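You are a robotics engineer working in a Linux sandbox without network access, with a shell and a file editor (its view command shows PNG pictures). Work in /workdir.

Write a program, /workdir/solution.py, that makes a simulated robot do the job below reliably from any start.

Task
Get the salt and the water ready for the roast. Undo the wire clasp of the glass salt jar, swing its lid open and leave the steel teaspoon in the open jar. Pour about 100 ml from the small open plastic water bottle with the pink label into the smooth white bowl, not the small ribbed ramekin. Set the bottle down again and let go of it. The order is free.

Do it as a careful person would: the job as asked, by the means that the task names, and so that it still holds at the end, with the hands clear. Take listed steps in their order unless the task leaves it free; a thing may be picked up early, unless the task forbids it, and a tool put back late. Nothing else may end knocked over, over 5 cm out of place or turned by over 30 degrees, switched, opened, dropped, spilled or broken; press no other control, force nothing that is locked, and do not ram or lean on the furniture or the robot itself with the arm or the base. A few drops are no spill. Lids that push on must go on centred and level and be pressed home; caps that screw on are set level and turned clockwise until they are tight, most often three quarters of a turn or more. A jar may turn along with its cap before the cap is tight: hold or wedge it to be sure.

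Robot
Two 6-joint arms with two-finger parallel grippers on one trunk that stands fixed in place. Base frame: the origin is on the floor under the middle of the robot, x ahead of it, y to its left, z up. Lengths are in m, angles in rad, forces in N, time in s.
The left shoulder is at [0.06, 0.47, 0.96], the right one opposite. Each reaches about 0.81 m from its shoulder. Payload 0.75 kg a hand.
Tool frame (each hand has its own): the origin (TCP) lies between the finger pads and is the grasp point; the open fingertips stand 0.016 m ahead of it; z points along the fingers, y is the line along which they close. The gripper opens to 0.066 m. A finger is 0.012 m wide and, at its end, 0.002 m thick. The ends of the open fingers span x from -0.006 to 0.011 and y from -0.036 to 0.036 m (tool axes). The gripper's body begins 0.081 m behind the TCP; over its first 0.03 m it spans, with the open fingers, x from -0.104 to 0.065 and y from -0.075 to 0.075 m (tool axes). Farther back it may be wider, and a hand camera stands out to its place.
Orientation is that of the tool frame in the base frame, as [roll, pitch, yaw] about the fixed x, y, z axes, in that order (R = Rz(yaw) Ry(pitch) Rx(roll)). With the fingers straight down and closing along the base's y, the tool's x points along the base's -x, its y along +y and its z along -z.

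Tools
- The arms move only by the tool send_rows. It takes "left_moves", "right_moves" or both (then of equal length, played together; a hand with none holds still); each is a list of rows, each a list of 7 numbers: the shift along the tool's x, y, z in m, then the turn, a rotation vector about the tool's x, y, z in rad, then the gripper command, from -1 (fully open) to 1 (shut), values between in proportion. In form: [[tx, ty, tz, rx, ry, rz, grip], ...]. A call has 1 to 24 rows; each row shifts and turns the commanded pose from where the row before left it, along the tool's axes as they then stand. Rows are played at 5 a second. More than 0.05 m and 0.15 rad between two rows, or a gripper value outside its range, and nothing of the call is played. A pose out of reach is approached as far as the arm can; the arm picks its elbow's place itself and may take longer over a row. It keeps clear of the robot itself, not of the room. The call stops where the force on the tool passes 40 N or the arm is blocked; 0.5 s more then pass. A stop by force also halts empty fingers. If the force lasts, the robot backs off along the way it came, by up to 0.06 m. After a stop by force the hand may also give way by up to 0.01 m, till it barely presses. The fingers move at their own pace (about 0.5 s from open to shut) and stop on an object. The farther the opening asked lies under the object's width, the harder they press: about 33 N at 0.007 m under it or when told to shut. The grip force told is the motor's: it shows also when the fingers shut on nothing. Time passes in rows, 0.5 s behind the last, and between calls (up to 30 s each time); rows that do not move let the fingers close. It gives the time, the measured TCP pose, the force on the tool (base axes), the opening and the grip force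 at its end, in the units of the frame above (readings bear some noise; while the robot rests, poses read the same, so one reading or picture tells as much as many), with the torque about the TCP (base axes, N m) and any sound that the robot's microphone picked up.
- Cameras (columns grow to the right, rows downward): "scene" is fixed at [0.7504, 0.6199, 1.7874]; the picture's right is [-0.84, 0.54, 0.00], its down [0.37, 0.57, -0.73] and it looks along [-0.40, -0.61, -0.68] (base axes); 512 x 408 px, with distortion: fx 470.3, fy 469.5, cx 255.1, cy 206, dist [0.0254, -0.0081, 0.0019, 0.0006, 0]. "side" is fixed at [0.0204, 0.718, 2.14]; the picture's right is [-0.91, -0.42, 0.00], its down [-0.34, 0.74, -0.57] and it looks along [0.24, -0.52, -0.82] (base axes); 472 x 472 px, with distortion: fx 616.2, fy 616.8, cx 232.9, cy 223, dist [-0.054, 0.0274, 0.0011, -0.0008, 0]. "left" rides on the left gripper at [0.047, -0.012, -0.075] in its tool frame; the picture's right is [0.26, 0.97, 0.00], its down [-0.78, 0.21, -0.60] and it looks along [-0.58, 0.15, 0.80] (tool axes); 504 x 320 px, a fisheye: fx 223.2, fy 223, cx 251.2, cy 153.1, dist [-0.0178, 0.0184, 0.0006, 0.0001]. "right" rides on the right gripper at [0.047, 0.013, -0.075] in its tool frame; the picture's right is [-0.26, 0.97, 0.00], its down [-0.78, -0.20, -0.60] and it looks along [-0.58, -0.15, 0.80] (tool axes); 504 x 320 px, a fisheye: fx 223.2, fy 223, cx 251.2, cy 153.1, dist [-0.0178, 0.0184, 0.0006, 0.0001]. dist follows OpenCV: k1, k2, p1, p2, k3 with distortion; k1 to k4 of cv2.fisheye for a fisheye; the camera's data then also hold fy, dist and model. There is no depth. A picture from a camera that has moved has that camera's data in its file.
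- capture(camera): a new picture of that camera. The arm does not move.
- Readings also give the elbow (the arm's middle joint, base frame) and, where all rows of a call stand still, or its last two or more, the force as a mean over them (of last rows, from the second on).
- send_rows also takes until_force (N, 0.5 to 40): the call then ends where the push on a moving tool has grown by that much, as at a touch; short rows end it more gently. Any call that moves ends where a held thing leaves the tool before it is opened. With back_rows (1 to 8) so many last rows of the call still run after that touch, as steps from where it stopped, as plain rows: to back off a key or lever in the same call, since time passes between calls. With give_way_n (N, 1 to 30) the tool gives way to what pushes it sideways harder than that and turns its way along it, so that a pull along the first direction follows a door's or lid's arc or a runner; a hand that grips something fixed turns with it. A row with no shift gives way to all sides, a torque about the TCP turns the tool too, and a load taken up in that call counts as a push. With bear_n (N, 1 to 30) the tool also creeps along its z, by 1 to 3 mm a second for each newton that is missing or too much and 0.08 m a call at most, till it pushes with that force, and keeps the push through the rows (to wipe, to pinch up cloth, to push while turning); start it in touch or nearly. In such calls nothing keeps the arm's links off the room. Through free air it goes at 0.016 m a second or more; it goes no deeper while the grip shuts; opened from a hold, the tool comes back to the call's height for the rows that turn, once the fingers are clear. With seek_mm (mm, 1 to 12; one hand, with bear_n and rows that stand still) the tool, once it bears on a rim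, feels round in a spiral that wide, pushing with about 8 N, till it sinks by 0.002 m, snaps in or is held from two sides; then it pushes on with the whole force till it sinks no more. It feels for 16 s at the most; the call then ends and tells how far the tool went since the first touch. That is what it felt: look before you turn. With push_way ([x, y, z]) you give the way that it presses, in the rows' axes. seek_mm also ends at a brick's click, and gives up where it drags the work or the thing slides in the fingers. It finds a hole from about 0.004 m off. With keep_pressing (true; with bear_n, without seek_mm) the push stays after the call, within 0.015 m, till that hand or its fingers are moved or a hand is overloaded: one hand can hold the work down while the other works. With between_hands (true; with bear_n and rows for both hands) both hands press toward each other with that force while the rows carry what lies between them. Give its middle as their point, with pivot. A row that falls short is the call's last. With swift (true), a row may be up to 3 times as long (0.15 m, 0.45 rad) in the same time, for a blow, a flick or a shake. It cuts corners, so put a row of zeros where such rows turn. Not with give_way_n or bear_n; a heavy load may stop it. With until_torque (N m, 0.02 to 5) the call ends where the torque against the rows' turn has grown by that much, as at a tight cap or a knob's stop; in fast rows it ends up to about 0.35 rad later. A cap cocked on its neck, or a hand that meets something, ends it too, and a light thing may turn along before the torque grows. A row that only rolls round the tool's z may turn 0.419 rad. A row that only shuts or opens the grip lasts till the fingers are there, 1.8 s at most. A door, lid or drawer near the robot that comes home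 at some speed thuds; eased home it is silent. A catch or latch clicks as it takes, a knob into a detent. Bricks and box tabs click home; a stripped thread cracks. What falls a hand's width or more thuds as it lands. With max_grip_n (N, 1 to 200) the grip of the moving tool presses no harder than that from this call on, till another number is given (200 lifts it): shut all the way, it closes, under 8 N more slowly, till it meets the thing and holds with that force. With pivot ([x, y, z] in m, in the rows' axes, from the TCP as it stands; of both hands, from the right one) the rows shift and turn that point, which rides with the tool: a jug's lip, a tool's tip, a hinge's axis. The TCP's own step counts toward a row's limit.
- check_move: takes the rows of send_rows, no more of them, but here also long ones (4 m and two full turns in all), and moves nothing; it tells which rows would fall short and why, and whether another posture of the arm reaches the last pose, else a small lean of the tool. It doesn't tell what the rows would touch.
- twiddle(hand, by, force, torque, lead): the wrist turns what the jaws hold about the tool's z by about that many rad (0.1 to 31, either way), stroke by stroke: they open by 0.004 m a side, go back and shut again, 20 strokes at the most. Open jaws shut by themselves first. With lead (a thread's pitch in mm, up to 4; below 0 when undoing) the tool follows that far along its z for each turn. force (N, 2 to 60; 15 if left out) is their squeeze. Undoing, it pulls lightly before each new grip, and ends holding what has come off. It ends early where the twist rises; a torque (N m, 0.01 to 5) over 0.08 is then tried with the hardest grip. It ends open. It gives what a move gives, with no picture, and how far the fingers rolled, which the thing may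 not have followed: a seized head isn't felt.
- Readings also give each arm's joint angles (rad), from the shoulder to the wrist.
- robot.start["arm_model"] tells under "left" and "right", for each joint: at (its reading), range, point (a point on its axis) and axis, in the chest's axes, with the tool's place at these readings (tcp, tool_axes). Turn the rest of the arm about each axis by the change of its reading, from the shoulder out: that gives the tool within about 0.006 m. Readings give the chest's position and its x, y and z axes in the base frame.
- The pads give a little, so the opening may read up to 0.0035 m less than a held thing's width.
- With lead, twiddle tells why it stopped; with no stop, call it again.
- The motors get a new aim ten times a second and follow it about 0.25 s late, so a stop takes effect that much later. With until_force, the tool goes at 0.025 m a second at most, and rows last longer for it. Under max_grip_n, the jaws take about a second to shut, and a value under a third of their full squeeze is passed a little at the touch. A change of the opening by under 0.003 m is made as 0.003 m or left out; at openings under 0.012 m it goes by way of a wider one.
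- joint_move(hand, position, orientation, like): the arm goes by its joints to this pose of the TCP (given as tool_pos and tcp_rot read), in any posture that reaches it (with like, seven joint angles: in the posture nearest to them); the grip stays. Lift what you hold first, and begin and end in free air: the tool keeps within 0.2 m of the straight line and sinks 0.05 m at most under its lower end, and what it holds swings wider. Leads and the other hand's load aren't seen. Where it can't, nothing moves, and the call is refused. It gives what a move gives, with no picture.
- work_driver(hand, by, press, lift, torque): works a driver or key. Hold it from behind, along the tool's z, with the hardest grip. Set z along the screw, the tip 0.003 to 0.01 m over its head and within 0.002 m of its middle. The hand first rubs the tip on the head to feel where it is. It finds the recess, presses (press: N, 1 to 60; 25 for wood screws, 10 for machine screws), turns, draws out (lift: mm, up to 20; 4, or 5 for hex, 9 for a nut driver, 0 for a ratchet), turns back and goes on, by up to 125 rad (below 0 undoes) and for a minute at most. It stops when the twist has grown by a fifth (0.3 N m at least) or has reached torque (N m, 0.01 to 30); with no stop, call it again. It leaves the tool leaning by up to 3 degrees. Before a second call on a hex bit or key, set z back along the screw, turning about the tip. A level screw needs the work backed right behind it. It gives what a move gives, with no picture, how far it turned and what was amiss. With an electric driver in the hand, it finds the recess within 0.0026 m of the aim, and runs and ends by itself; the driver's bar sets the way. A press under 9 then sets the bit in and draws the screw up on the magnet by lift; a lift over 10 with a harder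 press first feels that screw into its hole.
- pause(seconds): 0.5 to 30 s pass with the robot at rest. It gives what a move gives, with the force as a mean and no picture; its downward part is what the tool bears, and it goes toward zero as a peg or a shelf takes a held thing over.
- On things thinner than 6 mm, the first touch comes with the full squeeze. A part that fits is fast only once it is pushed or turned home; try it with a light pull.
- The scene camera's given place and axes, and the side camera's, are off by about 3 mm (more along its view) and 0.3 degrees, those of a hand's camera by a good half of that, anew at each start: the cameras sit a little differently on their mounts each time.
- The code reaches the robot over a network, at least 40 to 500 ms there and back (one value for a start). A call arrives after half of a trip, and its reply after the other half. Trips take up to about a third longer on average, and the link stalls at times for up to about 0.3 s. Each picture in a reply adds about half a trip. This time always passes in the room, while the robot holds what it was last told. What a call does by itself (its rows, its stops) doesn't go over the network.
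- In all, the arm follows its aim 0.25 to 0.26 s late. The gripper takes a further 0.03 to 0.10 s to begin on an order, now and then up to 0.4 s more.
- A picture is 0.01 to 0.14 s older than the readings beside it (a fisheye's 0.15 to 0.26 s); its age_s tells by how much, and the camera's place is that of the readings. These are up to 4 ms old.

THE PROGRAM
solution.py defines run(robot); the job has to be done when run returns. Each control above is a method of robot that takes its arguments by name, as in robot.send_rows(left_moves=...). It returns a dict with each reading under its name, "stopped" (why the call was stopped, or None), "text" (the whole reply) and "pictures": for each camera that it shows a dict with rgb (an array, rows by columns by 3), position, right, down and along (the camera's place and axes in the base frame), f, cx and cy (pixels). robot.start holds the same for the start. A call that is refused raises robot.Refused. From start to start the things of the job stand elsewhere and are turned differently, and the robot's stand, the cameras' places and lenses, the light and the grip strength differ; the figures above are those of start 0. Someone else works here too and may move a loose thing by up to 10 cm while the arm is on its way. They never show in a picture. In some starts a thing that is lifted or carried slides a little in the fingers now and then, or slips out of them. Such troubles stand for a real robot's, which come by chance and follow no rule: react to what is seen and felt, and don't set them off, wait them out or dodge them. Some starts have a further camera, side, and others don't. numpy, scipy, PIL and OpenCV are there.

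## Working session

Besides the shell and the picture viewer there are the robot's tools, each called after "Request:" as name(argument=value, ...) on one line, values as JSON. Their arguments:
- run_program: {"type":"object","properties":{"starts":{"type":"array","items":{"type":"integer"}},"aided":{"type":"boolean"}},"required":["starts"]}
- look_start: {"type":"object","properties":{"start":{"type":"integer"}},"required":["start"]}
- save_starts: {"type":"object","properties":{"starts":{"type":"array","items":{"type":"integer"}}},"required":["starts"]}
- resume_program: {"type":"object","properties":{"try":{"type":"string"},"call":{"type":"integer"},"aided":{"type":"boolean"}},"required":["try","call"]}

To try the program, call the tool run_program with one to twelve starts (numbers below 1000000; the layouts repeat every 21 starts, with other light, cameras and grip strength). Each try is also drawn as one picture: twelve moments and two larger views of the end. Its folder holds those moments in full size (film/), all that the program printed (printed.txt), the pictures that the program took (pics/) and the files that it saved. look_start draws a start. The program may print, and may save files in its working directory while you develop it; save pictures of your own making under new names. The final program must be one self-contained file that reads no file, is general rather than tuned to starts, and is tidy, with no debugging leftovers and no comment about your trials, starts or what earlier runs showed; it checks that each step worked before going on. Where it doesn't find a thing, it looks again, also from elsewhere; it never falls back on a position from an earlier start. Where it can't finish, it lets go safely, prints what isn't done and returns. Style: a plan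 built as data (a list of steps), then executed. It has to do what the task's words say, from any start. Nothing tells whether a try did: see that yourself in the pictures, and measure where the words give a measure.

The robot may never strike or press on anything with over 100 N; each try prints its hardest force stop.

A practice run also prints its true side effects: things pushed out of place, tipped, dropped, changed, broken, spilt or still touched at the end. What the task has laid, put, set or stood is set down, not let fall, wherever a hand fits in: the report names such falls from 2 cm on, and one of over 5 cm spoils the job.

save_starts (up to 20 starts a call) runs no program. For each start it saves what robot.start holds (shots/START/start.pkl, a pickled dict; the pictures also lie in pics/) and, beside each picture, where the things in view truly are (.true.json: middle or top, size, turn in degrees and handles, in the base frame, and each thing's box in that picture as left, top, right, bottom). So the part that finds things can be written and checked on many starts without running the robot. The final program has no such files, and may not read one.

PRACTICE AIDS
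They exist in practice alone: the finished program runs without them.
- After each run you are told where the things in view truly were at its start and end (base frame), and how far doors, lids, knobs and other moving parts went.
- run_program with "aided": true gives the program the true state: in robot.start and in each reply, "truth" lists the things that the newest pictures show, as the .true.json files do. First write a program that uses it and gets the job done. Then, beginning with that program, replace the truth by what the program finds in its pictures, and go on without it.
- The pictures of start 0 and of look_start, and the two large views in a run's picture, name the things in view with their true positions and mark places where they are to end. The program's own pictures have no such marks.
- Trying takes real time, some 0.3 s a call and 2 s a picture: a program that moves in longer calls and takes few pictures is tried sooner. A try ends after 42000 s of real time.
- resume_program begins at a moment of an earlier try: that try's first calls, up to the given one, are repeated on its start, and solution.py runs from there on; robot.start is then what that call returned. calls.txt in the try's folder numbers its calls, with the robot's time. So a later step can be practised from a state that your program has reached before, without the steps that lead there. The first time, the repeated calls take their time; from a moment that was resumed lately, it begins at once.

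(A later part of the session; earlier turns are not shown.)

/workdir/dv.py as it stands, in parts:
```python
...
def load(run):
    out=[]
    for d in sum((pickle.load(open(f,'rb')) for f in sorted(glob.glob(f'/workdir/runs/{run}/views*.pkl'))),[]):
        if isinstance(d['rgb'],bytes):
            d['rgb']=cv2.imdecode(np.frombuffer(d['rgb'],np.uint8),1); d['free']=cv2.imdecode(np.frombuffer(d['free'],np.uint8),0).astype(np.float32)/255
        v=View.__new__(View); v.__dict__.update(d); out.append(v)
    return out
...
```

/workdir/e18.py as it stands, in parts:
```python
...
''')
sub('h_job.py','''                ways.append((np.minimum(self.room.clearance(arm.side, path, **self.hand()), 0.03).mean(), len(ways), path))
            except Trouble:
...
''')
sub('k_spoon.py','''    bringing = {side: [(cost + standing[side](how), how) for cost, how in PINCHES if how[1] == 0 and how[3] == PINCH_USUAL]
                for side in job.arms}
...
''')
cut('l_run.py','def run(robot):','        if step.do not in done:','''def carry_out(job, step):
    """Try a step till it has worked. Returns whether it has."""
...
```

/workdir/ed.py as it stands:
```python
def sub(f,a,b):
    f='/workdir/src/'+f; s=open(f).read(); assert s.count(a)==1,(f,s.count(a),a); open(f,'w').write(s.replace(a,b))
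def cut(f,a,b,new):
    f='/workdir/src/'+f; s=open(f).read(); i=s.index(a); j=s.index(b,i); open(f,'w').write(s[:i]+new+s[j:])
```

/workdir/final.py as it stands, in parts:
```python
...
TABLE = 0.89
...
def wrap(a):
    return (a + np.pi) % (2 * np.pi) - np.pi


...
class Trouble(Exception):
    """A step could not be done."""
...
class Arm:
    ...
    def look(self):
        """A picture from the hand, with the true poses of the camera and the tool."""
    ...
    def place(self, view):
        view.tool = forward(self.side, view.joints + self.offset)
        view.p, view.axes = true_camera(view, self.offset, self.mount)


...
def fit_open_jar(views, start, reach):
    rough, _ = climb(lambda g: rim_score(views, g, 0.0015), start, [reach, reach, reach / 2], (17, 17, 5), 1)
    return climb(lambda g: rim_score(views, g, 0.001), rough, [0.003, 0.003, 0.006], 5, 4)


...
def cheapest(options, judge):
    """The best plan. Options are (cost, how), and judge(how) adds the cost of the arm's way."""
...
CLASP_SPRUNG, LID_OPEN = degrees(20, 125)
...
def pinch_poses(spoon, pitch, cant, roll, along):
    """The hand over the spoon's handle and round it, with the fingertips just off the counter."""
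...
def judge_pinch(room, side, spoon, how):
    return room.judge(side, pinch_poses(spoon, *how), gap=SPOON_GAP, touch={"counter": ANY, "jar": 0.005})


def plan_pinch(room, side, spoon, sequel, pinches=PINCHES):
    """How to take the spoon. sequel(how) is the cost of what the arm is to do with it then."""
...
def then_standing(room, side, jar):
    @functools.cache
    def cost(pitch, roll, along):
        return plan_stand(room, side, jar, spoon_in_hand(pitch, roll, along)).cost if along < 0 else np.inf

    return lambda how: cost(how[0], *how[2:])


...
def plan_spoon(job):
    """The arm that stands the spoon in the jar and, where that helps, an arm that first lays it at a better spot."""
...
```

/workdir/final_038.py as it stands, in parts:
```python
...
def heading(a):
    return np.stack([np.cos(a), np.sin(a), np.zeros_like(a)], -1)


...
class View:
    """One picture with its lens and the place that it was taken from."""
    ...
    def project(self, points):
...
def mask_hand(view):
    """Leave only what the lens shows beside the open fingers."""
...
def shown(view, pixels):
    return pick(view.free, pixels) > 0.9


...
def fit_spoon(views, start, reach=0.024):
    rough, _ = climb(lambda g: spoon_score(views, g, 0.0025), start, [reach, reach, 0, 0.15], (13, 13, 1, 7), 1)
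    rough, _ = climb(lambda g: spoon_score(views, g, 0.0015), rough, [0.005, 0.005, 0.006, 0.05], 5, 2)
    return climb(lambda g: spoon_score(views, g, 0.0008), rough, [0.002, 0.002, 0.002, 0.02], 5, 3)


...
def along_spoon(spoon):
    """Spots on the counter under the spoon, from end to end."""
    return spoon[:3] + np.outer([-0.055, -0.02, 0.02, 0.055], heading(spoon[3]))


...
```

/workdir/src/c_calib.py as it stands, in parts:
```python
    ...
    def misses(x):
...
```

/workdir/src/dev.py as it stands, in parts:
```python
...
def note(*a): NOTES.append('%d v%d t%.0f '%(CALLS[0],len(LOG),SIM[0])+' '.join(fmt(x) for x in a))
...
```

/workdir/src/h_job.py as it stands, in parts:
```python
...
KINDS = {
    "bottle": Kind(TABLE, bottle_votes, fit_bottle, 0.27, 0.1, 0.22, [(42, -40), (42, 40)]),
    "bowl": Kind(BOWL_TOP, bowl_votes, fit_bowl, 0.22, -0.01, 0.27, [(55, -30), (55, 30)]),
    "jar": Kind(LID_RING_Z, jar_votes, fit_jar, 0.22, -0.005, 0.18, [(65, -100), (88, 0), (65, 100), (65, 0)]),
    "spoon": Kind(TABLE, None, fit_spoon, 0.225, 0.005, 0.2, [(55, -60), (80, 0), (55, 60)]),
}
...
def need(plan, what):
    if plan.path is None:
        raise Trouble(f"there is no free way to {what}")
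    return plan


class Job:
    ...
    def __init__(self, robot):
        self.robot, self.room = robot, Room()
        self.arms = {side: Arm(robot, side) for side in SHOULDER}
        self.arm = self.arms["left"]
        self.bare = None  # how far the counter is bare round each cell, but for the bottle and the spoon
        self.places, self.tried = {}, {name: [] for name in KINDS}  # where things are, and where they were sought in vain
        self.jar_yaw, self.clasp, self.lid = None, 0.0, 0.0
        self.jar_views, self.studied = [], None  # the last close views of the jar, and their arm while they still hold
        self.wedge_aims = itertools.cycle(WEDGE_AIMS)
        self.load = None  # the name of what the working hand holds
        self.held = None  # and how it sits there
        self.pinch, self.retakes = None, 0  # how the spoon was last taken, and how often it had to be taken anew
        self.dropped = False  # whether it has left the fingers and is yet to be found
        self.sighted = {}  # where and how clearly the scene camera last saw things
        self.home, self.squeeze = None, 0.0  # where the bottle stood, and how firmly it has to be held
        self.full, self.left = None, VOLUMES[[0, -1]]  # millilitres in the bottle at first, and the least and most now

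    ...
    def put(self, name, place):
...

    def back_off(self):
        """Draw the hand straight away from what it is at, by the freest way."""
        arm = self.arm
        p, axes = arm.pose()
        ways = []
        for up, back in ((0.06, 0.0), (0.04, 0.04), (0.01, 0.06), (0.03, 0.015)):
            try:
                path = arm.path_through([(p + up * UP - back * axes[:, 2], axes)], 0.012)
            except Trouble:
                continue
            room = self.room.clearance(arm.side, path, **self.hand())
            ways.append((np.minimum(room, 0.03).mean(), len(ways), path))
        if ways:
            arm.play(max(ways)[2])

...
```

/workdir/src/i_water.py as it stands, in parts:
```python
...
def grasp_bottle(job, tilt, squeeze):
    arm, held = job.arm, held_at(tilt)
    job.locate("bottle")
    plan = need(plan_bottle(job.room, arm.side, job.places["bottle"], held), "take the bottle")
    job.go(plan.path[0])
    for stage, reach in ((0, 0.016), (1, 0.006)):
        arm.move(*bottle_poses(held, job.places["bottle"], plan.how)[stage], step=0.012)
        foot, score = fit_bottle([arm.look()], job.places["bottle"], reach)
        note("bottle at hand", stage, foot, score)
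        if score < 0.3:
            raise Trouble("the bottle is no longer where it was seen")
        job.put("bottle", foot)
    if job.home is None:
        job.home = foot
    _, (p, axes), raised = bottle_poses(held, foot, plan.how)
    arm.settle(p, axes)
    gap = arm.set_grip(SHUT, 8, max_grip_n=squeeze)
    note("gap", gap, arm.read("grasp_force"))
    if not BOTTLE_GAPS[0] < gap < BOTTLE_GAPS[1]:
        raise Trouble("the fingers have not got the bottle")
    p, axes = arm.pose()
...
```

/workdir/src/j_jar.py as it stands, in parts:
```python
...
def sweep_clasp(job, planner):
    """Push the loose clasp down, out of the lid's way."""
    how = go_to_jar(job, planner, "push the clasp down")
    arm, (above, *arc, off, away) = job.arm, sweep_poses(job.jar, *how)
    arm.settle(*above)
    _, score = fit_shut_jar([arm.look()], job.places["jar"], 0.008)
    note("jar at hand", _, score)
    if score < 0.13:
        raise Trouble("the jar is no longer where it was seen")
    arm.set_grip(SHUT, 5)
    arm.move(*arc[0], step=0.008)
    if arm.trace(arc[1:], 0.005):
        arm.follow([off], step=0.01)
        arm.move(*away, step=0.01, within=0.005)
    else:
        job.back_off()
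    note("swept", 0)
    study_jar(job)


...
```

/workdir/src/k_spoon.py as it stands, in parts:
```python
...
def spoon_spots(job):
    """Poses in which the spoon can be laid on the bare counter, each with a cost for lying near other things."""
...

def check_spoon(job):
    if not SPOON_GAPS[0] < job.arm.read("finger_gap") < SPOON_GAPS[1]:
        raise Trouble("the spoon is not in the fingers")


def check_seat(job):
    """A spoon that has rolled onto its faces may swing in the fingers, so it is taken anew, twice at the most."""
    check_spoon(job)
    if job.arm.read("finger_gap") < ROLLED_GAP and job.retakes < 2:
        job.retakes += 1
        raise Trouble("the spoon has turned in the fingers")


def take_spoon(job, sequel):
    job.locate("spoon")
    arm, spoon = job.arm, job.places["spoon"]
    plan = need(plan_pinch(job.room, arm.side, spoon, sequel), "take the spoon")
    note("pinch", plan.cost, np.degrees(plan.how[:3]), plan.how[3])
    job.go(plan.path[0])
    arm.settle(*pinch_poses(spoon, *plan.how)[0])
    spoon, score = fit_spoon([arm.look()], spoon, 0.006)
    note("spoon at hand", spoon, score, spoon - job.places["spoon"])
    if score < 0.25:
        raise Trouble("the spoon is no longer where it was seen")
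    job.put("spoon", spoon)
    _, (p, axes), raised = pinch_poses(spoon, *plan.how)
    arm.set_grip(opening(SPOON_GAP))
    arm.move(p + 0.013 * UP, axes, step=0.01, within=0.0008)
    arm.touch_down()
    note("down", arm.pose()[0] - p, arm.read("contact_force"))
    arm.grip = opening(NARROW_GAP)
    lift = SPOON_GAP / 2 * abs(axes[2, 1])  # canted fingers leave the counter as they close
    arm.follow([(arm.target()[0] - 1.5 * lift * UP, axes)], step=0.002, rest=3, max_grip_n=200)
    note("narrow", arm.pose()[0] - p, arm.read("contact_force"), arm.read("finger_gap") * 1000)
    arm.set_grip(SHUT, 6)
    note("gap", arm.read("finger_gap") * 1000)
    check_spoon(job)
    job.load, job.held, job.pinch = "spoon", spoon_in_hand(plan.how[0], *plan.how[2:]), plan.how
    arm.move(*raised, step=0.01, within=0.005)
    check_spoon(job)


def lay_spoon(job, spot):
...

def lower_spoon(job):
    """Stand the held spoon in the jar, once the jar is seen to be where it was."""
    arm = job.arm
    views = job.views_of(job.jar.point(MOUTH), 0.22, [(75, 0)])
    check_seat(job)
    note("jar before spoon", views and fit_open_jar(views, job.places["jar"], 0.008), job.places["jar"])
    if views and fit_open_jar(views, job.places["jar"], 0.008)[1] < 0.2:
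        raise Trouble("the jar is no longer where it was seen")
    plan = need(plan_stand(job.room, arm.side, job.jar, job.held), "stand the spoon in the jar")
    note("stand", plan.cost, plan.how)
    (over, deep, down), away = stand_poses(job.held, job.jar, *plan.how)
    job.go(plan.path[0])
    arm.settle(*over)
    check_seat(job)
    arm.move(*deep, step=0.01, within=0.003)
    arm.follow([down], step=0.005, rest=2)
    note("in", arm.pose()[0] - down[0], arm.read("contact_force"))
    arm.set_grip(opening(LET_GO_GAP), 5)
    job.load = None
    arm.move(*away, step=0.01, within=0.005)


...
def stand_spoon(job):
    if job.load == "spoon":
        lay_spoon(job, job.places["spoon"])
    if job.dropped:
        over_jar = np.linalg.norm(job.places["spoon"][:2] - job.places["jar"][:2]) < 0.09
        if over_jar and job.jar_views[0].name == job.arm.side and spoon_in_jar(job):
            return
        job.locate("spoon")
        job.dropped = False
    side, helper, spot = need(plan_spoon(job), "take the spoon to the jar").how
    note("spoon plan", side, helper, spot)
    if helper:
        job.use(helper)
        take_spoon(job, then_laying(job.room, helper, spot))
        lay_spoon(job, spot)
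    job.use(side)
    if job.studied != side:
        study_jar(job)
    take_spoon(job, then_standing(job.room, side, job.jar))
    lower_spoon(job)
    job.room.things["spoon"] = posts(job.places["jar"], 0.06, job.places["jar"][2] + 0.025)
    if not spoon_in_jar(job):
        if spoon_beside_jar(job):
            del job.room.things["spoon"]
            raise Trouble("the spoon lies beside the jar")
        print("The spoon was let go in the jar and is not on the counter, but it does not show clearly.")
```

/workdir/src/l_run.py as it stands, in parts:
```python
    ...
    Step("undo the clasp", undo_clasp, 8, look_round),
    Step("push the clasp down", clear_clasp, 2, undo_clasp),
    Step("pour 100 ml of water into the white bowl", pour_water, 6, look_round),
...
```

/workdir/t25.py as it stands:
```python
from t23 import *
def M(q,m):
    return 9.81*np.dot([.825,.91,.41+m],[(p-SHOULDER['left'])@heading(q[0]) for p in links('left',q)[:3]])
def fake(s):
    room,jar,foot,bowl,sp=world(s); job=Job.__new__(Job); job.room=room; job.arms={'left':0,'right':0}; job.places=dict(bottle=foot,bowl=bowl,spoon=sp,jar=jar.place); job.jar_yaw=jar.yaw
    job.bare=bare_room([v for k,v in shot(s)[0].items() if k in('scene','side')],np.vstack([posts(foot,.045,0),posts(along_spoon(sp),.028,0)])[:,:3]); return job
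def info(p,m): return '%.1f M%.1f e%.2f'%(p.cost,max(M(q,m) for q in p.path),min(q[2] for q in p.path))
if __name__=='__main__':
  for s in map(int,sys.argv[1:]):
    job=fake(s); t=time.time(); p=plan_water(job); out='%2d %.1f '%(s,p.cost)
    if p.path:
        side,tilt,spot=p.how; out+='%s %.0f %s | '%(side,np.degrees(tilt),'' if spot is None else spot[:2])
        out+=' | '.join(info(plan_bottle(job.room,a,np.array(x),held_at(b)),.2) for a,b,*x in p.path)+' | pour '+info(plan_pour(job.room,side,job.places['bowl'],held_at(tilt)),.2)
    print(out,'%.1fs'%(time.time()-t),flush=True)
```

```bash
cd /workdir; ls runs/038_start406/pics | grep png | tail -42 | tr '\n' ' '; python3 - <<'E'
from PIL import Image, ImageDraw
import glob
fs=[f for f in sorted(glob.glob('runs/038_start406/pics/*.png')) if 'scene' not in f and 'side' not in f][-32:]
m=Image.new('RGB',(6*252,6*160))
for i,f in enumerate(fs):
    im=Image.open(f).resize((252,160)); ImageDraw.Draw(im).text((2,2),f.split('/')[-1][:-4],fill=(255,255,0)); m.paste(im,((i%6)*252,(i//6)*160))
m.save('m.png')
E
grep -n "^def cheapest" -A16 src/*.py | cut -d- -f3-; grep -n "^def shown" -A6 src/*.py | cut -d- -f3-; grep -n "def judge" -A28 src/d_room.py | cut -d- -f2-
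```

```text
415_left.png 418_left.png 421_left.png 426_left.png 429_left.png 431_scene.png 435_left.png 438_left.png 441_left.png 444_left.png 462_left.png 496_scene.png 501_left.png 504_left.png 507_left.png 512_left.png 515_left.png 517_scene.png 521_left.png 524_left.png 527_left.png 532_left.png 553_scene.png 556_left.png 559_left.png 564_left.png 566_scene.png 574_left.png 577_left.png 580_left.png 585_left.png 588_left.png 590_scene.png 594_left.png 597_left.png 600_left.png 611_left.png 631_left.png 653_left.png 656_left.png 660_left.png 665_left.png src/g_plan.py:9:def cheapest(options, judge):
    """The best plan. Options are (cost, how), and judge(how) adds the cost of the arm's way."""
    best = NO_PLAN
    for cost, how in sorted(options, key=lambda option: option[0]):
        if cost >= best.cost - 0.05:
            break
        more, path = judge(how)
        if cost + more < best.cost:
            best = Plan(cost + more, path, how)
    return best


def degrees(*values):
    return np.radians(values)


class Jar:
src/f_fit.py:5:def shown(view, pixels):
    return pick(view.free, pixels) > 0.9


def rise(view, image, high, low, half):
    """How much higher the image is at the points high than at their partners low, from -1 to 1."""
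    a, b = view.project(high), view.project(low)
117:    def judge(self, side, poses, mass=0.0, **hand):
        """The cost of the best way of the arm through these poses, and its postures there."""
        best = np.inf, None
        if not postures(side, *poses[-1]):
            return best
        for q in postures(side, *poses[0]):
            path = [q]
            for pose in poses[1:]:
                q = posture_near(side, *pose, path[-1])
                if q is None or np.abs(q - path[-1]).max() > 1.2:
                    break
                path.append(q)
            else:
                cost = strain(path, mass)
                if cost < best[0]:
                    room = self.clearance(side, path, **hand).min()
                    cost += 50 * max(0.025 - room, 0) if room > 0.008 else np.inf
                    best = min(best, (cost, path), key=lambda way: way[0])
        return best

    def route(self, side, start, goal, upright=None, **hand):
        """Postures to swing through from start to goal. upright is a tool direction to keep pointing up."""
        ends = np.array([start, goal])
        at_ends = self.clearance(side, ends, **hand)

        def free(path):
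            """Near its ends a way may be as tight as they are."""
            if upright is not None and min((forward(side, q)[1] @ upright)[2] for q in path) < 0.75:
                return False
```

View /workdir/m.png

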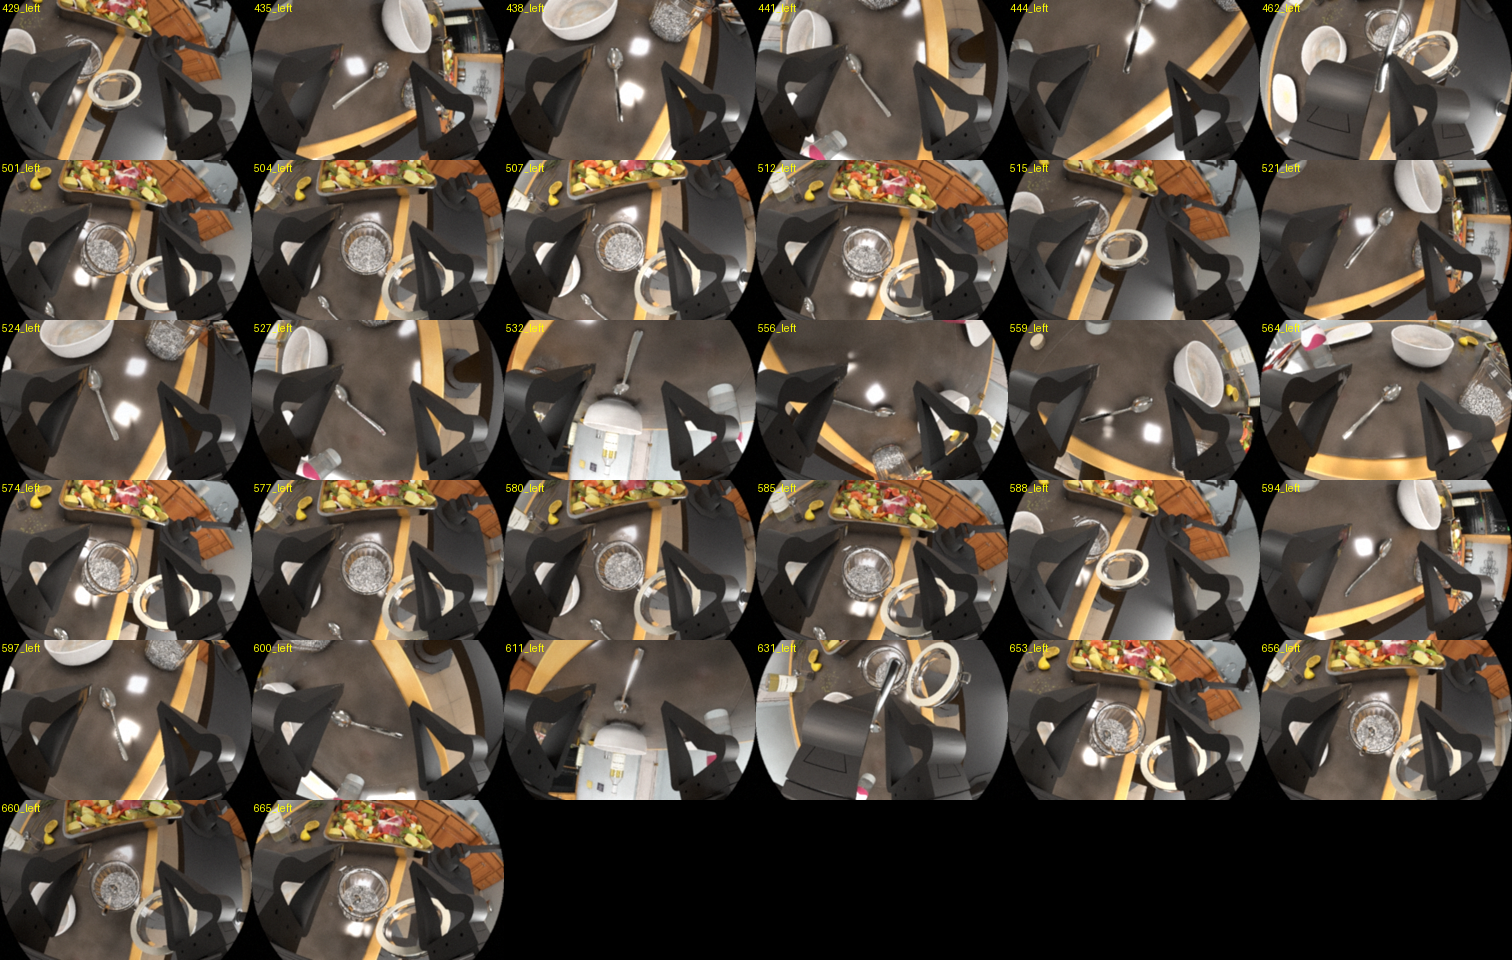

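```bash
cd /workdir; grep -n "free" src/b_arm.py src/c_calib.py | cut -c1-170; grep -n "^def fit_shut_jar" -B3 -A16 src/f_fit.py | cut -d- -f2-; python3 - <<'E'
from PIL import Image, ImageDraw
import glob
fs=[f for f in sorted(glob.glob('runs/038_start401/pics/*.png')) if 'scene' not in f and 'side' not in f][28:52]
m=Image.new('RGB',(6*252,4*160))
for i,f in enumerate(fs):
    im=Image.open(f).resize((252,160)); ImageDraw.Draw(im).text((2,2),f.split('/')[-1][:-4],fill=(255,255,0)); m.paste(im,((i%6)*252,(i//6)*160))
m.save('m.png')
E
```

```text
src/b_arm.py:132:        """Go to q by the joints, through free air."""
src/b_arm.py:145:        """In free air, take what the arm misses its goal by into the trim."""
src/b_arm.py:150:        """Close in on a nearby pose in free air."""
src/b_arm.py:161:        """Go straight to a pose through free air."""
src/c_calib.py:21:    view.free[:] = 0
src/c_calib.py:22:    cv2.circle(view.free, tuple(np.int32(view.centre)), int(1.09 * view.focus[0]), 1, -1)
src/c_calib.py:25:        cv2.fillPoly(view.free, [np.int32(np.array(outline) * mirror * view.focus + view.centre)], 0)
src/c_calib.py:54:    points, looks = cv2.SIFT_create(1200, contrastThreshold=0.012).detectAndCompute(grey, view.free)
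    return -ring_score(views, centres + MOUTH, apart, RIM)


65:def fit_shut_jar(views, start, reach):
    return fit(functools.partial(ring_score, views), start, [reach, reach, reach * 2 / 3])


def fit_open_jar(views, start, reach):
    rough, _ = climb(lambda g: rim_score(views, g, 0.0015), start, [reach, reach, reach / 2], (17, 17, 5), 1)
    return climb(lambda g: rim_score(views, g, 0.001), rough, [0.003, 0.003, 0.006], 5, 4)


def fit_jar(views, start, reach=0.024):
    return max(fit_shut_jar(views, start, reach), fit_open_jar(views, start, reach), key=lambda found: found[1])


def is_open(views, place):
    return rim_score(views, place[None], 0.001)[0] > ring_score(views, place[None], 0.001)[0]
```

View /workdir/m.png

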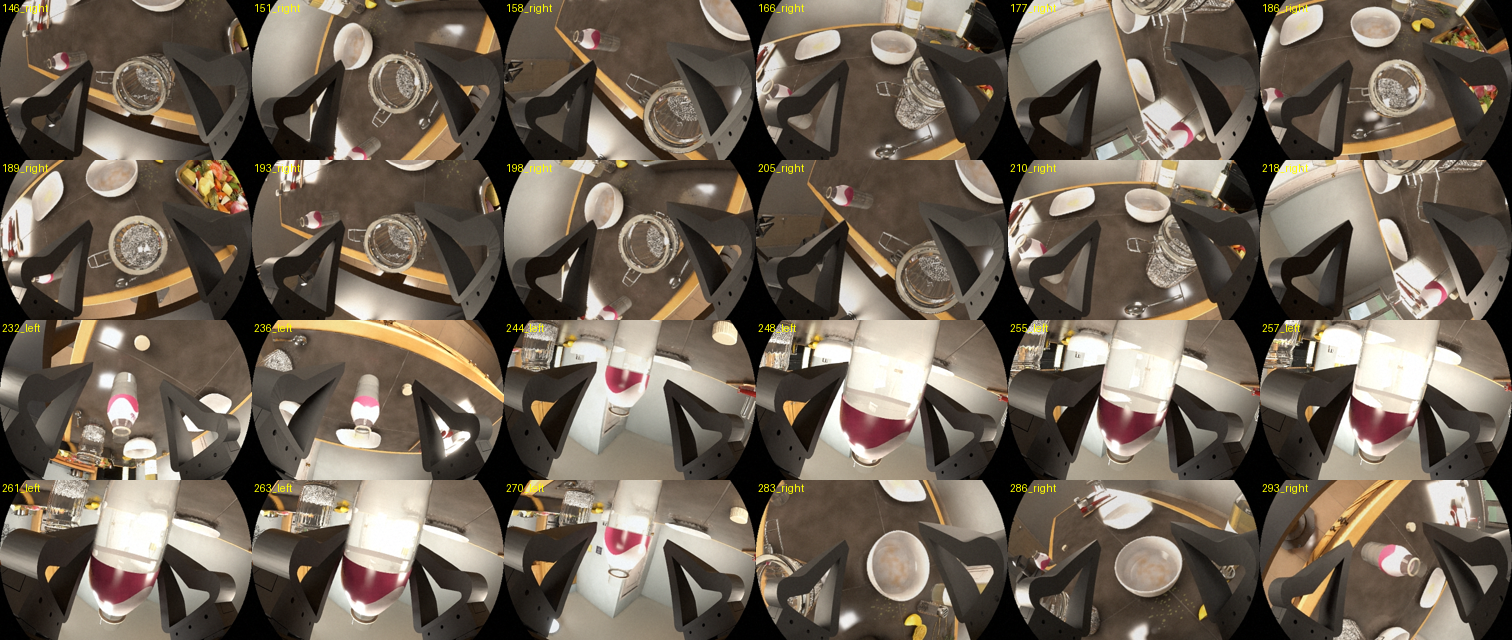

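```bash
cd /workdir; grep -v "^ *note(" src/i_water.py | sed -n '/^def volume\|^def water_left\|^def measure/,$p' | head -5; grep -n "^def \|^[A-Z_, ]* = " src/i_water.py; sed -n '/^def pour/,$p' src/i_water.py | grep -v "^ *note(" | head -150
```

```text
5:WANTED, NEAR_ENOUGH = 100.0, 7.0
6:SQUEEZES = (18.0, 21.0)  # the thin bottle bears little more
7:BOTTLE_GAPS, LONGEST_SLIDE = (0.044, 0.059), 0.016
8:READING_TILTS = degrees(25, 35, 45, 55)
11:def bottle_spots(job):
20:def plan_water(job):
46:def see_bottle(job):
58:def middle_of(fits):
65:def has_slid(held):
70:def same_seat(one, other):
74:def grasp_bottle(job, tilt, squeeze):
107:def take_bottle(job, side, tilt):
117:def lower_bottle(job, foot):
136:def stand_bottle(job, foot):
145:def set_bottle_down(job):
155:def fetch_bottle(job):
233:def pour_water(job):
def pour_water(job):
    """Pour in stages, each aimed by the water line that the last one left."""
    job.studied = None
    fetch_bottle(job)
    pour = Pour(job)
    try:
        left = pour.measure(READING_TILTS)
        job.full = job.full or left
        goal, lag = job.full - WANTED, -0.01
        for _ in range(5):
            if left < goal + NEAR_ENOUGH:
                break
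            pour.check()
            tilt = min(tilt_keeping(goal) + lag, STEEPEST_POUR)
            job.left = min(left - 8, water_kept(tilt + 0.09)), left + 8
            axes = pour.let_run(tilt_keeping(left), tilt)
            left = pour.measure(READING_TILTS[::-1])
            lag = np.clip(pour.tilt_at(axes) - tilt_keeping(left), -0.07, 0.08)
    finally:
        if job.arm.read("finger_gap") > BOTTLE_GAPS[0]:
            pour.tip(0.0)
    if left > goal + 2 * NEAR_ENOUGH:
        raise Trouble(f"only {job.full - left:.0f} ml have run out")
    print(f"Poured {job.full - left:.0f} ml.")
```

```bash
cd /workdir; sed -n 15,27p src/c_calib.py; grep -n "^def circle" -A5 src/*.py | cut -d- -f3-; grep -n "^def pick" -A8 src/*.py | cut -d- -f3-; grep -n "^def ring_score" -A10 src/f_fit.py | cut -d- -f2-; grep -n "^LID_RING\b\|^LID_RING,\| LID_RING =" src/*.py; grep -h "spoon at hand" runs/03[3-7]*/printed.txt | cut -c1-130 | head -50; grep -h "jar at hand\|sweep at" runs/03[5-7]*/printed.txt | cut -c1-100 | head -24; grep -n "note(" src/j_jar.py | cut -c1-110
```

```text
OFFSET_SPREAD = np.radians([0.4, 0.4, 0.4, 3.0, 3.0, 3.0])
MOUNT_TURN_SPREAD = np.radians([0.17, 0.17, 0.17])


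def mask_hand(view):
    """Leave only what the lens shows beside the open fingers."""
    view.free[:] = 0
    cv2.circle(view.free, tuple(np.int32(view.centre)), int(1.09 * view.focus[0]), 1, -1)
    mirror = [1 if view.name == "right" else -1, 1]
    for outline in FINGER_SHADOWS:
        cv2.fillPoly(view.free, [np.int32(np.array(outline) * mirror * view.focus + view.centre)], 0)


src/a_geom.py:75:def circle(centre, radius, z, n=48):
    return at_height(centre, z) + radius * heading(np.arange(n) * 2 * np.pi / n)


# ---------------------------------------------------------------- kinematics
# Joints: waist, shoulder, elbow, forearm roll, wrist pitch, wrist roll, signed as on the right arm.
src/a_geom.py:126:def pick(image, pixels, outside=0.0):
    """The image's values between its pixels."""
    return ndimage.map_coordinates(image, [pixels[..., 1], pixels[..., 0]], np.float32, order=1, cval=outside)


def blur(image, sigma):
    return cv2.GaussianBlur(image, (0, 0), sigma)


53:def ring_score(views, centres, apart, radii=LID_RING, turn=np.eye(3)):
    """How well pale rings between these radii, turned so from level, show round the centres."""
    pale, dark = (centres[:, None] + np.vstack([circle((0, 0), radii[0] + s, 0), circle((0, 0), radii[1] - s, 0)])
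                  @ np.swapaxes(turn, -1, -2) for s in (apart, -apart))
    return np.mean([rise(v, v.shade, pale, dark, 0.15).mean(1) for v in views], 0)


def rim_score(views, centres, apart):
    """The open jar is known by the thin dark line of its rim."""
    return -ring_score(views, centres + MOUTH, apart, RIM)

src/e_find.py:9:LID_RING, LID_RING_Z = (0.037, 0.045), TABLE + 0.146
23:        note("clasp", np.degrees([found, angle]), score)
38:    note("lid", np.degrees([yaw, angle]), score)
57:    note("arms", {s: (p.cost, p.how) for s, p in plans.items()})
82:    note("jar at hand", place, score, (place - job.places["jar"]) @ job.jar.axes)
92:        note("wedged", shift, (arm.pose()[0] - pressed[0] - WEDGE_PRESS * UP) @ job.jar.axes, arm.read("fin
100:        note("spread", arm.read("finger_gap") * 1000, arm.read("grasp_force"), (arm.pose()[0] - pose[0] - 
112:    note("jar at hand", _, score)
122:    note("swept", 0)
155:    note("under")
```

```bash
cd /workdir; cat nt.sh; for r in 033 035 036 037; do ./nt.sh $r "spoon at hand" | cut -c1-130; done | head -60; cat > t94.py <<'E'
import final_038 as F, numpy as np, json
from PIL import Image
def V(f):
    d=json.load(open(f+'.json')); d['rgb']=np.array(Image.open(f+'.png').convert('RGB'))
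    v=F.View(d,f.split('_')[-1]); F.mask_hand(v); return v
for s,f,sp in [(405,'441_left',(0.364,0.091,49)),(405,'462_left',(0.364,0.091,49)),(405,'570_left',(0.364,0.091,49)),(406,'444_left',(0.446,0.123,-56)),(401,'535_right',(.374,-.083,93))]:
    v=V(f'runs/038_start{s}/pics/{f}')
    for d in [(0,0),(0.05,0),(0,0.05),(-0.04,0.03),(0.04,-0.04)]:
        st=np.array([sp[0]+d[0],sp[1]+d[1],F.TABLE,np.radians(sp[2])])
        p,sc=F.fit_spoon([v],st,0.02 if d==(0,0) else 0.006)
        line=p[:3]+np.outer(np.r_[np.linspace(-0.068, 0.024, 14), np.linspace(0.029, 0.066, 10)],F.heading(p[3]))+0.008*F.UP
        print(s,f,d,np.round(p-st,3),round(sc,3),round(F.shown(v,v.project(line)).mean(),2),F.shown(v,v.project(F.along_spoon(p))).mean())
E
python3 t94.py
```

```text
#!/bin/bash
# nt.sh RUN 'regex' [width]
for d in runs/$1_start*; do echo "== $d"; grep -E "$2" $d/notes.txt | sed 's/: the force on the tool passed its limit a/ FORCE/' | cut -c1-${3:-170}; done
== runs/033_start103
607 v128 t751 spoon at hand [0.4063 -0.0115 0.8898 1.636] 0.457 [-0.002 -0.0043 0.002 0.005]
== runs/033_start52
432 v107 t563 spoon at hand [0.3533 0.1595 0.8862 -0.105] 0.412 [0.007 -0.003 -0.0038 -0.01]
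== runs/033_start54
392 v103 t482 spoon at hand [0.455 0.2025 0.892 5.604] 0.405 [-0.0007 -0.0015 0.0042 0.0175]
== runs/033_start56
372 v96 t458 spoon at hand [0.401 0.1703 0.889 4.497] 0.107 [0.0073 -0.0083 -0.0022 -0.1875]
438 v113 t533 spoon at hand [0.4663 0.1398 0.8932 4.65] 0.371 [-0.002 -0.0003 0.0042 -0.015]
== runs/033_start57
468 v109 t557 spoon at hand [0.4805 0.2718 0.9023 1.22] 0.092 [-0.0095 0.0095 0.0098 0.0775]
555 v126 t666 spoon at hand [0.4753 0.3365 0.8845 1.116] 0.287 [-0.0015 -0.0022 -0.0075 0.025]
== runs/033_start58
374 v89 t634 spoon at hand [0.4408 0.0313 0.8868 3.073] 0.388 [-0.0012 0.0003 -0.001 0.01]
422 v94 t712 spoon at hand [0.3768 0.0085 0.8868 1.561] 0.493 [-0 -0.001 0.0005 0.0075]
== runs/033_start59
549 v149 t732 spoon at hand [0.3383 0.207 0.8903 2.6] 0.481 [-0.0035 0.0018 0.005 -0.0075]
597 v154 t789 spoon at hand [0.3808 0.4033 0.887 4.702] 0.370 [0.001 -0.0013 -0.0008 -0.0125]
== runs/033_start62
389 v96 t522 spoon at hand [0.4248 0.1473 0.8905 6.016] 0.487 [0 0.001 0.0005 0.0075]
== runs/035_start168
275 v62 t280 spoon at hand [0.3778 0.0825 0.8883 0.7904] 0.458 [0.001 0.0008 -0.0007 0]
== runs/035_start169
270 v58 t397 spoon at hand [0.469 0.0468 0.8885 2.117] 0.545 [0.0002 -0.0015 -0.0025 0.0075]
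350 v67 t516 spoon at hand [0.4603 0.0948 0.8935 0.8429] 0.462 [0.001 -0.001 0.0028 -0.01]
== runs/035_start170
262 v58 t305 spoon at hand [0.3745 -0.087 0.8912 1.601] 0.388 [-0.0007 -0.0028 -0.0008 -0.0275]
335 v66 t388 spoon at hand [0.3805 0.1628 0.8905 1.603] 0.438 [-0.0005 0.001 0.0028 0.0025]
== runs/035_start172
278 v58 t334 spoon at hand [0.408 0.1183 0.8885 1.868] 0.450 [-0.0017 0.0008 -0.001 0.0075]
365 v73 t440 spoon at hand [0.4415 0.458 0.89 5.483] 0.519 [-0.0003 -0.0002 0.0013 0.0025]
== runs/035_start179
290 v68 t340 spoon at hand [0.3658 -0.0207 0.89 3.494] 0.331 [0.002 -0.0008 -0.0022 0.005]
366 v83 t444 spoon at hand [0.3653 -0.0225 0.8947 3.409] 0.461 [0.0005 0.0005 0.003 0]
439 v98 t543 spoon at hand [0.3568 -0.03 0.8918 3.417] 0.411 [-0.0087 -0.0023 0.0002 0]
515 v113 t651 spoon at hand [0.3873 -0.0245 0.8948 3.249] 0.425 [-0.0013 0.0015 0.0045 0.0225]
== runs/035_start180
285 v65 t334 spoon at hand [0.4543 0.2008 0.8862 5.589] 0.451 [-0.002 0.0018 -0.001 0.0175]
365 v80 t425 spoon at hand [0.4125 0.4305 0.8858 5.503] 0.432 [0.0035 -0.003 -0.0025 0.015]
== runs/035_start181
301 v68 t368 spoon at hand [0.4918 0.0683 0.8925 5.47] 0.509 [0 0 0 -0.0125]
== runs/035_start184
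267 v58 t293 spoon at hand [0.4403 0.0315 0.8897 3.074] 0.435 [-0.001 0.0005 0.0012 0.01]
342 v67 t374 spoon at hand [0.3785 0.0103 0.8855 1.573] 0.419 [0.0015 0.001 0.0008 0]
== runs/035_start185
335 v81 t368 spoon at hand [0.3433 0.2078 0.8875 2.603] 0.439 [0.0033 -0.0015 0 -0]
373 v86 t432 spoon at hand [0.341 0.2135 0.8817 2.526] 0.406 [-0.006 0.0033 -0.003 -0.03]
469 v101 t539 spoon at hand [0.409 0.429 0.8868 3.917] 0.429 [-0.005 -0.0007 0.0062 -0.015]
== runs/035_start187
434 v92 t673 spoon at hand [0.409 -0.0172 0.8843 1.611] 0.437 [0.001 -0.0018 -0.0057 0.01]
515 v105 t798 spoon at hand [0.4085 0.4325 0.892 1.618] 0.350 [-0.0015 0 0.002 0.01]
== runs/035_start208
== runs/035_start229
== runs/036_start179
273 v64 t319 spoon at hand [0.3653 -0.0207 0.8897 3.497] 0.323 [0.001 -0.001 -0.0015 -0.01]
384 v95 t458 spoon at hand [0.3768 0.0418 0.8838 3.038] 0.380 [0.0045 -0.0018 -0.008 0.0525]
== runs/036_start191
271 v58 t358 spoon at hand [0.3775 -0.0835 0.8905 1.608] 0.389 [-0.0005 -0.001 -0.0005 -0.025]
337 v69 t451 spoon at hand [0.3718 0.3768 0.89 1.713] 0.080 [-0.0095 0.002 -0.0012 0.1125]
664 v178 t877 spoon at hand [0.3358 0.333 0.8918 1.687] 0.355 [-0.0005 0.0012 0.0033 -0.02]
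405 441_left (0, 0) [-0.007 -0.007 -0.001  0.003] 0.21 0.58 0.75
405 441_left (0.05, 0) [-0.003  0.008 -0.001 -0.107] 0.064 0.38 0.5
405 441_left (0, 0.05) [-0.007 -0.016  0.009 -0.248] 0.087 0.33 0.5
405 441_left (-0.04, 0.03) [ 0.006  0.001 -0.     0.11 ] 0.071 0.38 0.5
405 441_left (0.04, -0.04) [-0.013 -0.003  0.003  0.037] 0.104 0.83 0.75
405 462_left (0, 0) [-0.007 -0.008 -0.002  0.025] 0.222 0.58 0.75
405 462_left (0.05, 0) [-0.006  0.001 -0.007 -0.178] 0.068 0.42 0.5
405 462_left (0, 0.05) [-0.01  -0.015  0.008 -0.215] 0.075 0.29 0.5
405 462_left (-0.04, 0.03) [-0.006 -0.002 -0.011  0.205] 0.089 0.42 0.5
405 462_left (0.04, -0.04) [-0.011 -0.     0.004 -0.085] 0.11 0.88 0.75
405 570_left (0, 0) [-0.008 -0.01  -0.004  0.025] 0.212 0.58 0.75
405 570_left (0.05, 0) [-0.012  0.006  0.005  0.043] 0.072 0.42 0.5
405 570_left (0, 0.05) [-0.007 -0.011  0.011 -0.188] 0.08 0.33 0.5
405 570_left (-0.04, 0.03) [ 0.     0.    -0.003  0.15 ] 0.077 0.46 0.5
405 570_left (0.04, -0.04) [-0.012 -0.008 -0.006 -0.155] 0.107 0.96 1.0
406 444_left (0, 0) [-0.001 -0.002 -0.009 -0.052] 0.312 0.67 0.75
406 444_left (0.05, 0) [-0.013  0.003 -0.     0.12 ] 0.043 0.46 0.5
406 444_left (0, 0.05) [-0.009 -0.012  0.003 -0.095] 0.148 0.96 1.0
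406 444_left (-0.04, 0.03) [-0.009  0.008 -0.005  0.135] 0.147 1.0 1.0
406 444_left (0.04, -0.04) [-0.01   0.005 -0.008  0.108] 0.107 0.33 0.5
401 535_right (0, 0) [ 0.004 -0.    -0.004  0.   ] 0.293 0.58 0.75
401 535_right (0.05, 0) [-0.001 -0.009 -0.004 -0.007] 0.169 0.58 0.75
401 535_right (0, 0.05) [ 0.002 -0.015 -0.003  0.015] 0.167 0.38 0.5
401 535_right (-0.04, 0.03) [ 0.006 -0.002  0.012  0.068] 0.13 0.5 0.5
401 535_right (0.04, -0.04) [0.001 0.011 0.009 0.2  ] 0.208 0.83 0.75
```

```bash
cd /workdir; cp -r src old/src_038; python3 - <<'E'
from ed import *
sub('h_job.py','''        self.sighted = {}  # where and how clearly the scene camera last saw things
''','''        self.sighted = {}  # where and how clearly the scene camera last saw things
        self.doubted = dict.fromkeys(KINDS, np.inf)  # where things did not show from the hand that was to work on them
''')
sub('h_job.py','''    def back_off(self):
''','''    def confirm(self, name, clear):
        """Go on only if a thing shows clearly in its place, or has been found there again since it was in doubt."""
        spot = self.places[name][:2]
        if not clear and np.linalg.norm(spot - self.doubted[name]) > 0.012:
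            self.doubted[name] = spot
            raise Trouble(f"the {name} does not show where it was seen")
        return clear

    def back_off(self):
''')
sub('j_jar.py','''    if score < 0.3:
        raise Trouble("the jar is no longer where it was seen")
    job.put("jar", place)
''','''    job.confirm("jar", score > 0.3)
    job.put("jar", place)
''')
sub('j_jar.py','''    if score < 0.13:
        raise Trouble("the jar is no longer where it was seen")
''','''    job.confirm("jar", score > 0.13)
''')
sub('k_spoon.py','''    spoon, score = fit_spoon([arm.look()], spoon, 0.006)
    note("spoon at hand", spoon, score, spoon - job.places["spoon"])
    if score < 0.25:
        raise Trouble("the spoon is no longer where it was seen")
    job.put("spoon", spoon)
    _, (p, axes), raised = pinch_poses(spoon, *plan.how)
''','''    spoon, score = fit_spoon([arm.look()], spoon, 0.006)
    note("spoon at hand", spoon, score, spoon - job.places["spoon"])
    if job.confirm("spoon", score > 0.18):
        job.put("spoon", spoon)
    _, (p, axes), raised = pinch_poses(job.places["spoon"], *plan.how)
''')
sub('k_spoon.py','''    if views and fit_open_jar(views, job.places["jar"], 0.008)[1] < 0.2:
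        raise Trouble("the jar is no longer where it was seen")
''','''    job.confirm("jar", not views or fit_open_jar(views, job.places["jar"], 0.008)[1] > 0.2)
''')
sub('k_spoon.py','''def check_spoon(job):
''','''def plan_lay(job):
    """Where the held spoon is best laid down: where it came from, or as near there as the hand has room."""
    was = job.places["spoon"]
    spots = [(cost + 3 * np.linalg.norm(spot[:2] - was[:2]) + 0.2 * abs(wrap(spot[3] - was[3])), spot)
             for cost, spot in [(0.0, was), *spoon_spots(job)]]
    return cheapest(spots, lambda spot: judge_pinch(job.room, job.arm.side, spot, job.pinch))


def check_spoon(job):
''')
sub('k_spoon.py','''ROLLED_GAP and job.retakes < 2:''','''ROLLED_GAP and job.retakes < 2 and plan_lay(job).path:''')
sub('k_spoon.py','''def lower_spoon(job):
''','''def put_spoon_down(job):
    if job.load == "spoon":
        lay_spoon(job, need(plan_lay(job), "lay the spoon down").how)


def lower_spoon(job):
''')
sub('k_spoon.py','''    if job.load == "spoon":
        lay_spoon(job, job.places["spoon"])
    if job.dropped:''','''    put_spoon_down(job)
    if job.dropped:''')
sub('l_run.py','''    if job.load == "spoon":
        lay_spoon(job, job.places["spoon"])
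''','''    put_spoon_down(job)
''')
sub('l_run.py','clear_clasp, 2,','clear_clasp, 3,')
E
grep -n "no longer where" src/*.py; grep -n "np.median" src/c_calib.py; grep -n "calibrate(" src/*.py dv.py; cat x3.py; cat mk.sh; sed -n 74,170p src/i_water.py | grep -v "^ *note("
```

```text
src/i_water.py:84:            raise Trouble("the bottle is no longer where it was seen")
109:    return np.median(np.abs(misses(x)))
src/c_calib.py:75:def calibrate(arm, views):
src/h_job.py:214:        calibrate(arm, own[side])
PLAN=[s for s in PLAN if s.do is not pour_water]
#!/bin/bash
# usage: mk.sh [extra.py] -> solution.py from src modules + dev hooks (+ experiment)
cat src/[a-l]_*.py src/dev.py $1 > solution.py && python3 -c "import ast;ast.parse(open('solution.py').read())"
def grasp_bottle(job, tilt, squeeze):
    arm, held = job.arm, held_at(tilt)
    job.locate("bottle")
    plan = need(plan_bottle(job.room, arm.side, job.places["bottle"], held), "take the bottle")
    job.go(plan.path[0])
    for stage, reach in ((0, 0.016), (1, 0.006)):
        arm.move(*bottle_poses(held, job.places["bottle"], plan.how)[stage], step=0.012)
        foot, score = fit_bottle([arm.look()], job.places["bottle"], reach)
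        if score < 0.3:
            raise Trouble("the bottle is no longer where it was seen")
        job.put("bottle", foot)
    if job.home is None:
        job.home = foot
    _, (p, axes), raised = bottle_poses(held, foot, plan.how)
    arm.settle(p, axes)
    gap = arm.set_grip(SHUT, 8, max_grip_n=squeeze)
    if not BOTTLE_GAPS[0] < gap < BOTTLE_GAPS[1]:
        raise Trouble("the fingers have not got the bottle")
    p, axes = arm.pose()
    job.load, job.held = "bottle", Held((foot - p) @ axes * [1, 0, 1], unit(axes[2] * [1, 0, 1]))
    del job.room.things["bottle"]
    for pose in between(arm.target(), raised, 0.026, 1.0):
        arm.move(*pose, step=0.006, within=0.004)
        if has_slid(see_bottle(job)[1]):
            return False
    if arm.pose()[0][2] < raised[0][2] - 0.02:
        lower_bottle(job, foot - 0.035 * heading(plan.how))
        raise Trouble("the arm cannot lift the bottle so far out")
    return True


def take_bottle(job, side, tilt):
    job.use(side)
    for squeeze in SQUEEZES:
        if grasp_bottle(job, tilt, max(squeeze, job.squeeze)):
            return
        job.squeeze = SQUEEZES[-1]
        lower_bottle(job, job.places["bottle"])
    raise Trouble("the bottle slides in the fingers")


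def lower_bottle(job, foot):
    """From just over this spot, set the bottle on the counter, let go and see that it stands."""
    arm = job.arm
    azimuth = bearing(arm.target()[1][:, 2])
    (back, axes), (p, _), _ = bottle_poses(job.held, foot, azimuth)
    arm.follow([(p + 0.006 * UP, axes)], step=0.008)
    arm.learn()
    arm.follow([(p - 0.002 * UP, axes)], step=0.003, rest=2)
    arm.set_grip(OPEN, 5)
    job.load = None
    job.put("bottle", foot)
    job.sighted.pop("bottle", None)
    arm.move(back, axes, step=0.012, within=0.004)
    _, score = fit_bottle([arm.look()], foot, 0.016)
    if score < 0.3:
        raise Trouble("the bottle does not stand where it was set down")


def stand_bottle(job, foot):
    plan = need(plan_bottle(job.room, job.arm.side, foot, job.held), "set the bottle down")
    job.go(plan.path[-1])
    for height in (0.04, 0.02):
        job.arm.move(*bottle_poses(job.held, foot + height * UP, plan.how)[1], step=0.012, within=0.003)
        see_bottle(job)
    lower_bottle(job, foot)


def set_bottle_down(job):
    if job.load != "bottle":
        return
    job.keep_track()
    side, spots = job.arm.side, [(0.5 + cost + np.linalg.norm(spot - job.home), spot) for cost, spot in bottle_spots(job)]
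    spots.append((0.0, job.home))
    stand_bottle(job, need(cheapest(spots, lambda spot: plan_bottle(job.room, side, spot, job.held)[:2]),
                           "set the bottle down").how)


def fetch_bottle(job):
    """Get the bottle well seated in a hand that can pour from it."""
    if job.load == "bottle":
        if not has_slid(job.held) and plan_pour(job.room, job.arm.side, job.places["bowl"], job.held).path:
            return
        set_bottle_down(job)
    job.keep_track()
    side, tilt, spot = need(plan_water(job), "take the bottle and pour").how
    if spot is not None:
        take_bottle(job, other(side), GRIP_TILTS[1])
        stand_bottle(job, spot)
    job.use(side)
    job.locate("bowl")
    take_bottle(job, side, tilt)
```

```bash
cd /workdir; python3 - <<'E'
from ed import *
sub('h_job.py','''        self.doubted = dict.fromkeys(KINDS, np.inf)  # where things did not show from the hand that was to work on them
''','''        self.doubted = {}  # where things did not show from the hand that was to work on them
''')
sub('h_job.py','''        spot = self.places[name][:2]
        if not clear and np.linalg.norm(spot - self.doubted[name]) > 0.012:
''','''        spot, doubted = self.places[name][:2], self.doubted.pop(name, np.inf)
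        if not clear and np.linalg.norm(spot - doubted) > 0.012:
''')
E
sed -n 98,110p src/c_calib.py; sed -n 1,40p t59.py | cut -c1-170; sed -n 1,200p src/dev.py | grep -n "calibrate"
```

```text
    def cost(x, scale):
        e = misses(x) / scale
        return np.r_[np.sign(e) * np.sqrt(np.log1p(e * e)) / 3, x]

    x = np.zeros(9)
    for scale in (0.03, 0.01, 0.004, 0.0025):
        x = least_squares(cost, x, args=(scale,), max_nfev=15).x
    arm.offset, arm.mount = unknowns(x)
    for view in views:
        arm.place(view)
    return np.median(np.abs(misses(x)))
from t25 import *
for s in map(int,sys.argv[1:]):
    job=fake(s); job.clasp,job.lid=CLASP_DOWN,LID_OPEN; job.put('jar',job.places['jar']); job.arm=type('A',(),dict(side='left')); t=time.time(); p=plan_spoon(job)
    room,sp=job.room,job.places['spoon']
    def d(q): return '-' if q.path is None else '%.1f %s %.3f e%.2f'%(q.cost,np.degrees(q.how[:3]).round(),q.how[3],q.path[1][2])
    out='%2d %.2f %s %s | '%(s,p.cost,p.how[:2] if p.how else None,p.how[2] if p.how else None)
    if p.how:
        side,helper,spot=p.how
        q=plan_pinch(room,side,sp if spot is None else spot,then_standing(room,side,job.jar)); out+=d(q)
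        st=plan_stand(room,side,job.jar,spoon_in_hand(q.how[0],*q.how[2:])); out+=' stand %.1f short %s'%(st.cost,st.how and st.how[3])
        if helper: out+=' | first '+d(plan_pinch(room,helper,sp,then_laying(room,helper,spot)))
    out+=' | bare '+' ; '.join(d(plan_pinch(room,a,sp,lambda h:0)) for a in('left','right'))
    print(out,'%.0fs'%(time.time()-t),flush=True)
```

```bash
cd /workdir; python3 - <<'E'
from ed import *
sub('c_calib.py','''        arm.place(view)
    return np.median(np.abs(misses(x)))
''','''        arm.place(view)
''')
E
./mk.sh x3.py; head -5 t25.py | cut -c1-160; cat > t95.py <<'E'
from t25 import *
job=fake(2); job.clasp,job.lid=CLASP_DOWN,LID_OPEN; job.put('jar',job.places['jar']); job.put('bottle',np.array([.399,.1,TABLE]))
job.arm=type('A',(),dict(side='right'))
sp=job.places['spoon'].copy()
p=plan_spoon(job); print(p.cost,p.how)
q=plan_pinch(job.room,'right',sp,then_standing(job.room,'right',job.jar)); print(q.cost,q.how)
for how in [q.how,(0.17,0,0,-.031),(0.17,.52,np.pi,-.031)]:
  if how is None: continue
  job.pinch=how
  for d in (0,.01):
    job.places['spoon']=sp+[d,0,0,0]; t=time.time(); l=plan_lay(job); print(np.round(how,2),d,round(l.cost,2),l.how,'%.1fs'%(time.time()-t))
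E
timeout 300 python3 t95.py
```

```text
from t23 import *
def M(q,m):
    return 9.81*np.dot([.825,.91,.41+m],[(p-SHOULDER['left'])@heading(q[0]) for p in links('left',q)[:3]])
def fake(s):
    room,jar,foot,bowl,sp=world(s); job=Job.__new__(Job); job.room=room; job.arms={'left':0,'right':0}; job.places=dict(bottle=foot,bowl=bowl,spoon=sp,jar=jar.p
7.559781883524232 ('right', None, None)
7.559781883524232 (np.float64(0.6981317007977318), np.float64(-0.5235987755982988), 3.141592653589793, -0.031)
[ 0.7  -0.52  3.14 -0.03] 0 1.1 [ 0.374  -0.083   0.89    1.6232] 0.1s
[ 0.7  -0.52  3.14 -0.03] 0.01 1.77 [0.47   0.04   0.89   0.7854] 0.2s
[ 0.17  0.    0.   -0.03] 0 inf None 0.1s
[ 0.17  0.    0.   -0.03] 0.01 inf None 0.1s
[ 0.17  0.52  3.14 -0.03] 0 inf None 0.1s
[ 0.17  0.52  3.14 -0.03] 0.01 inf None 0.1s
```

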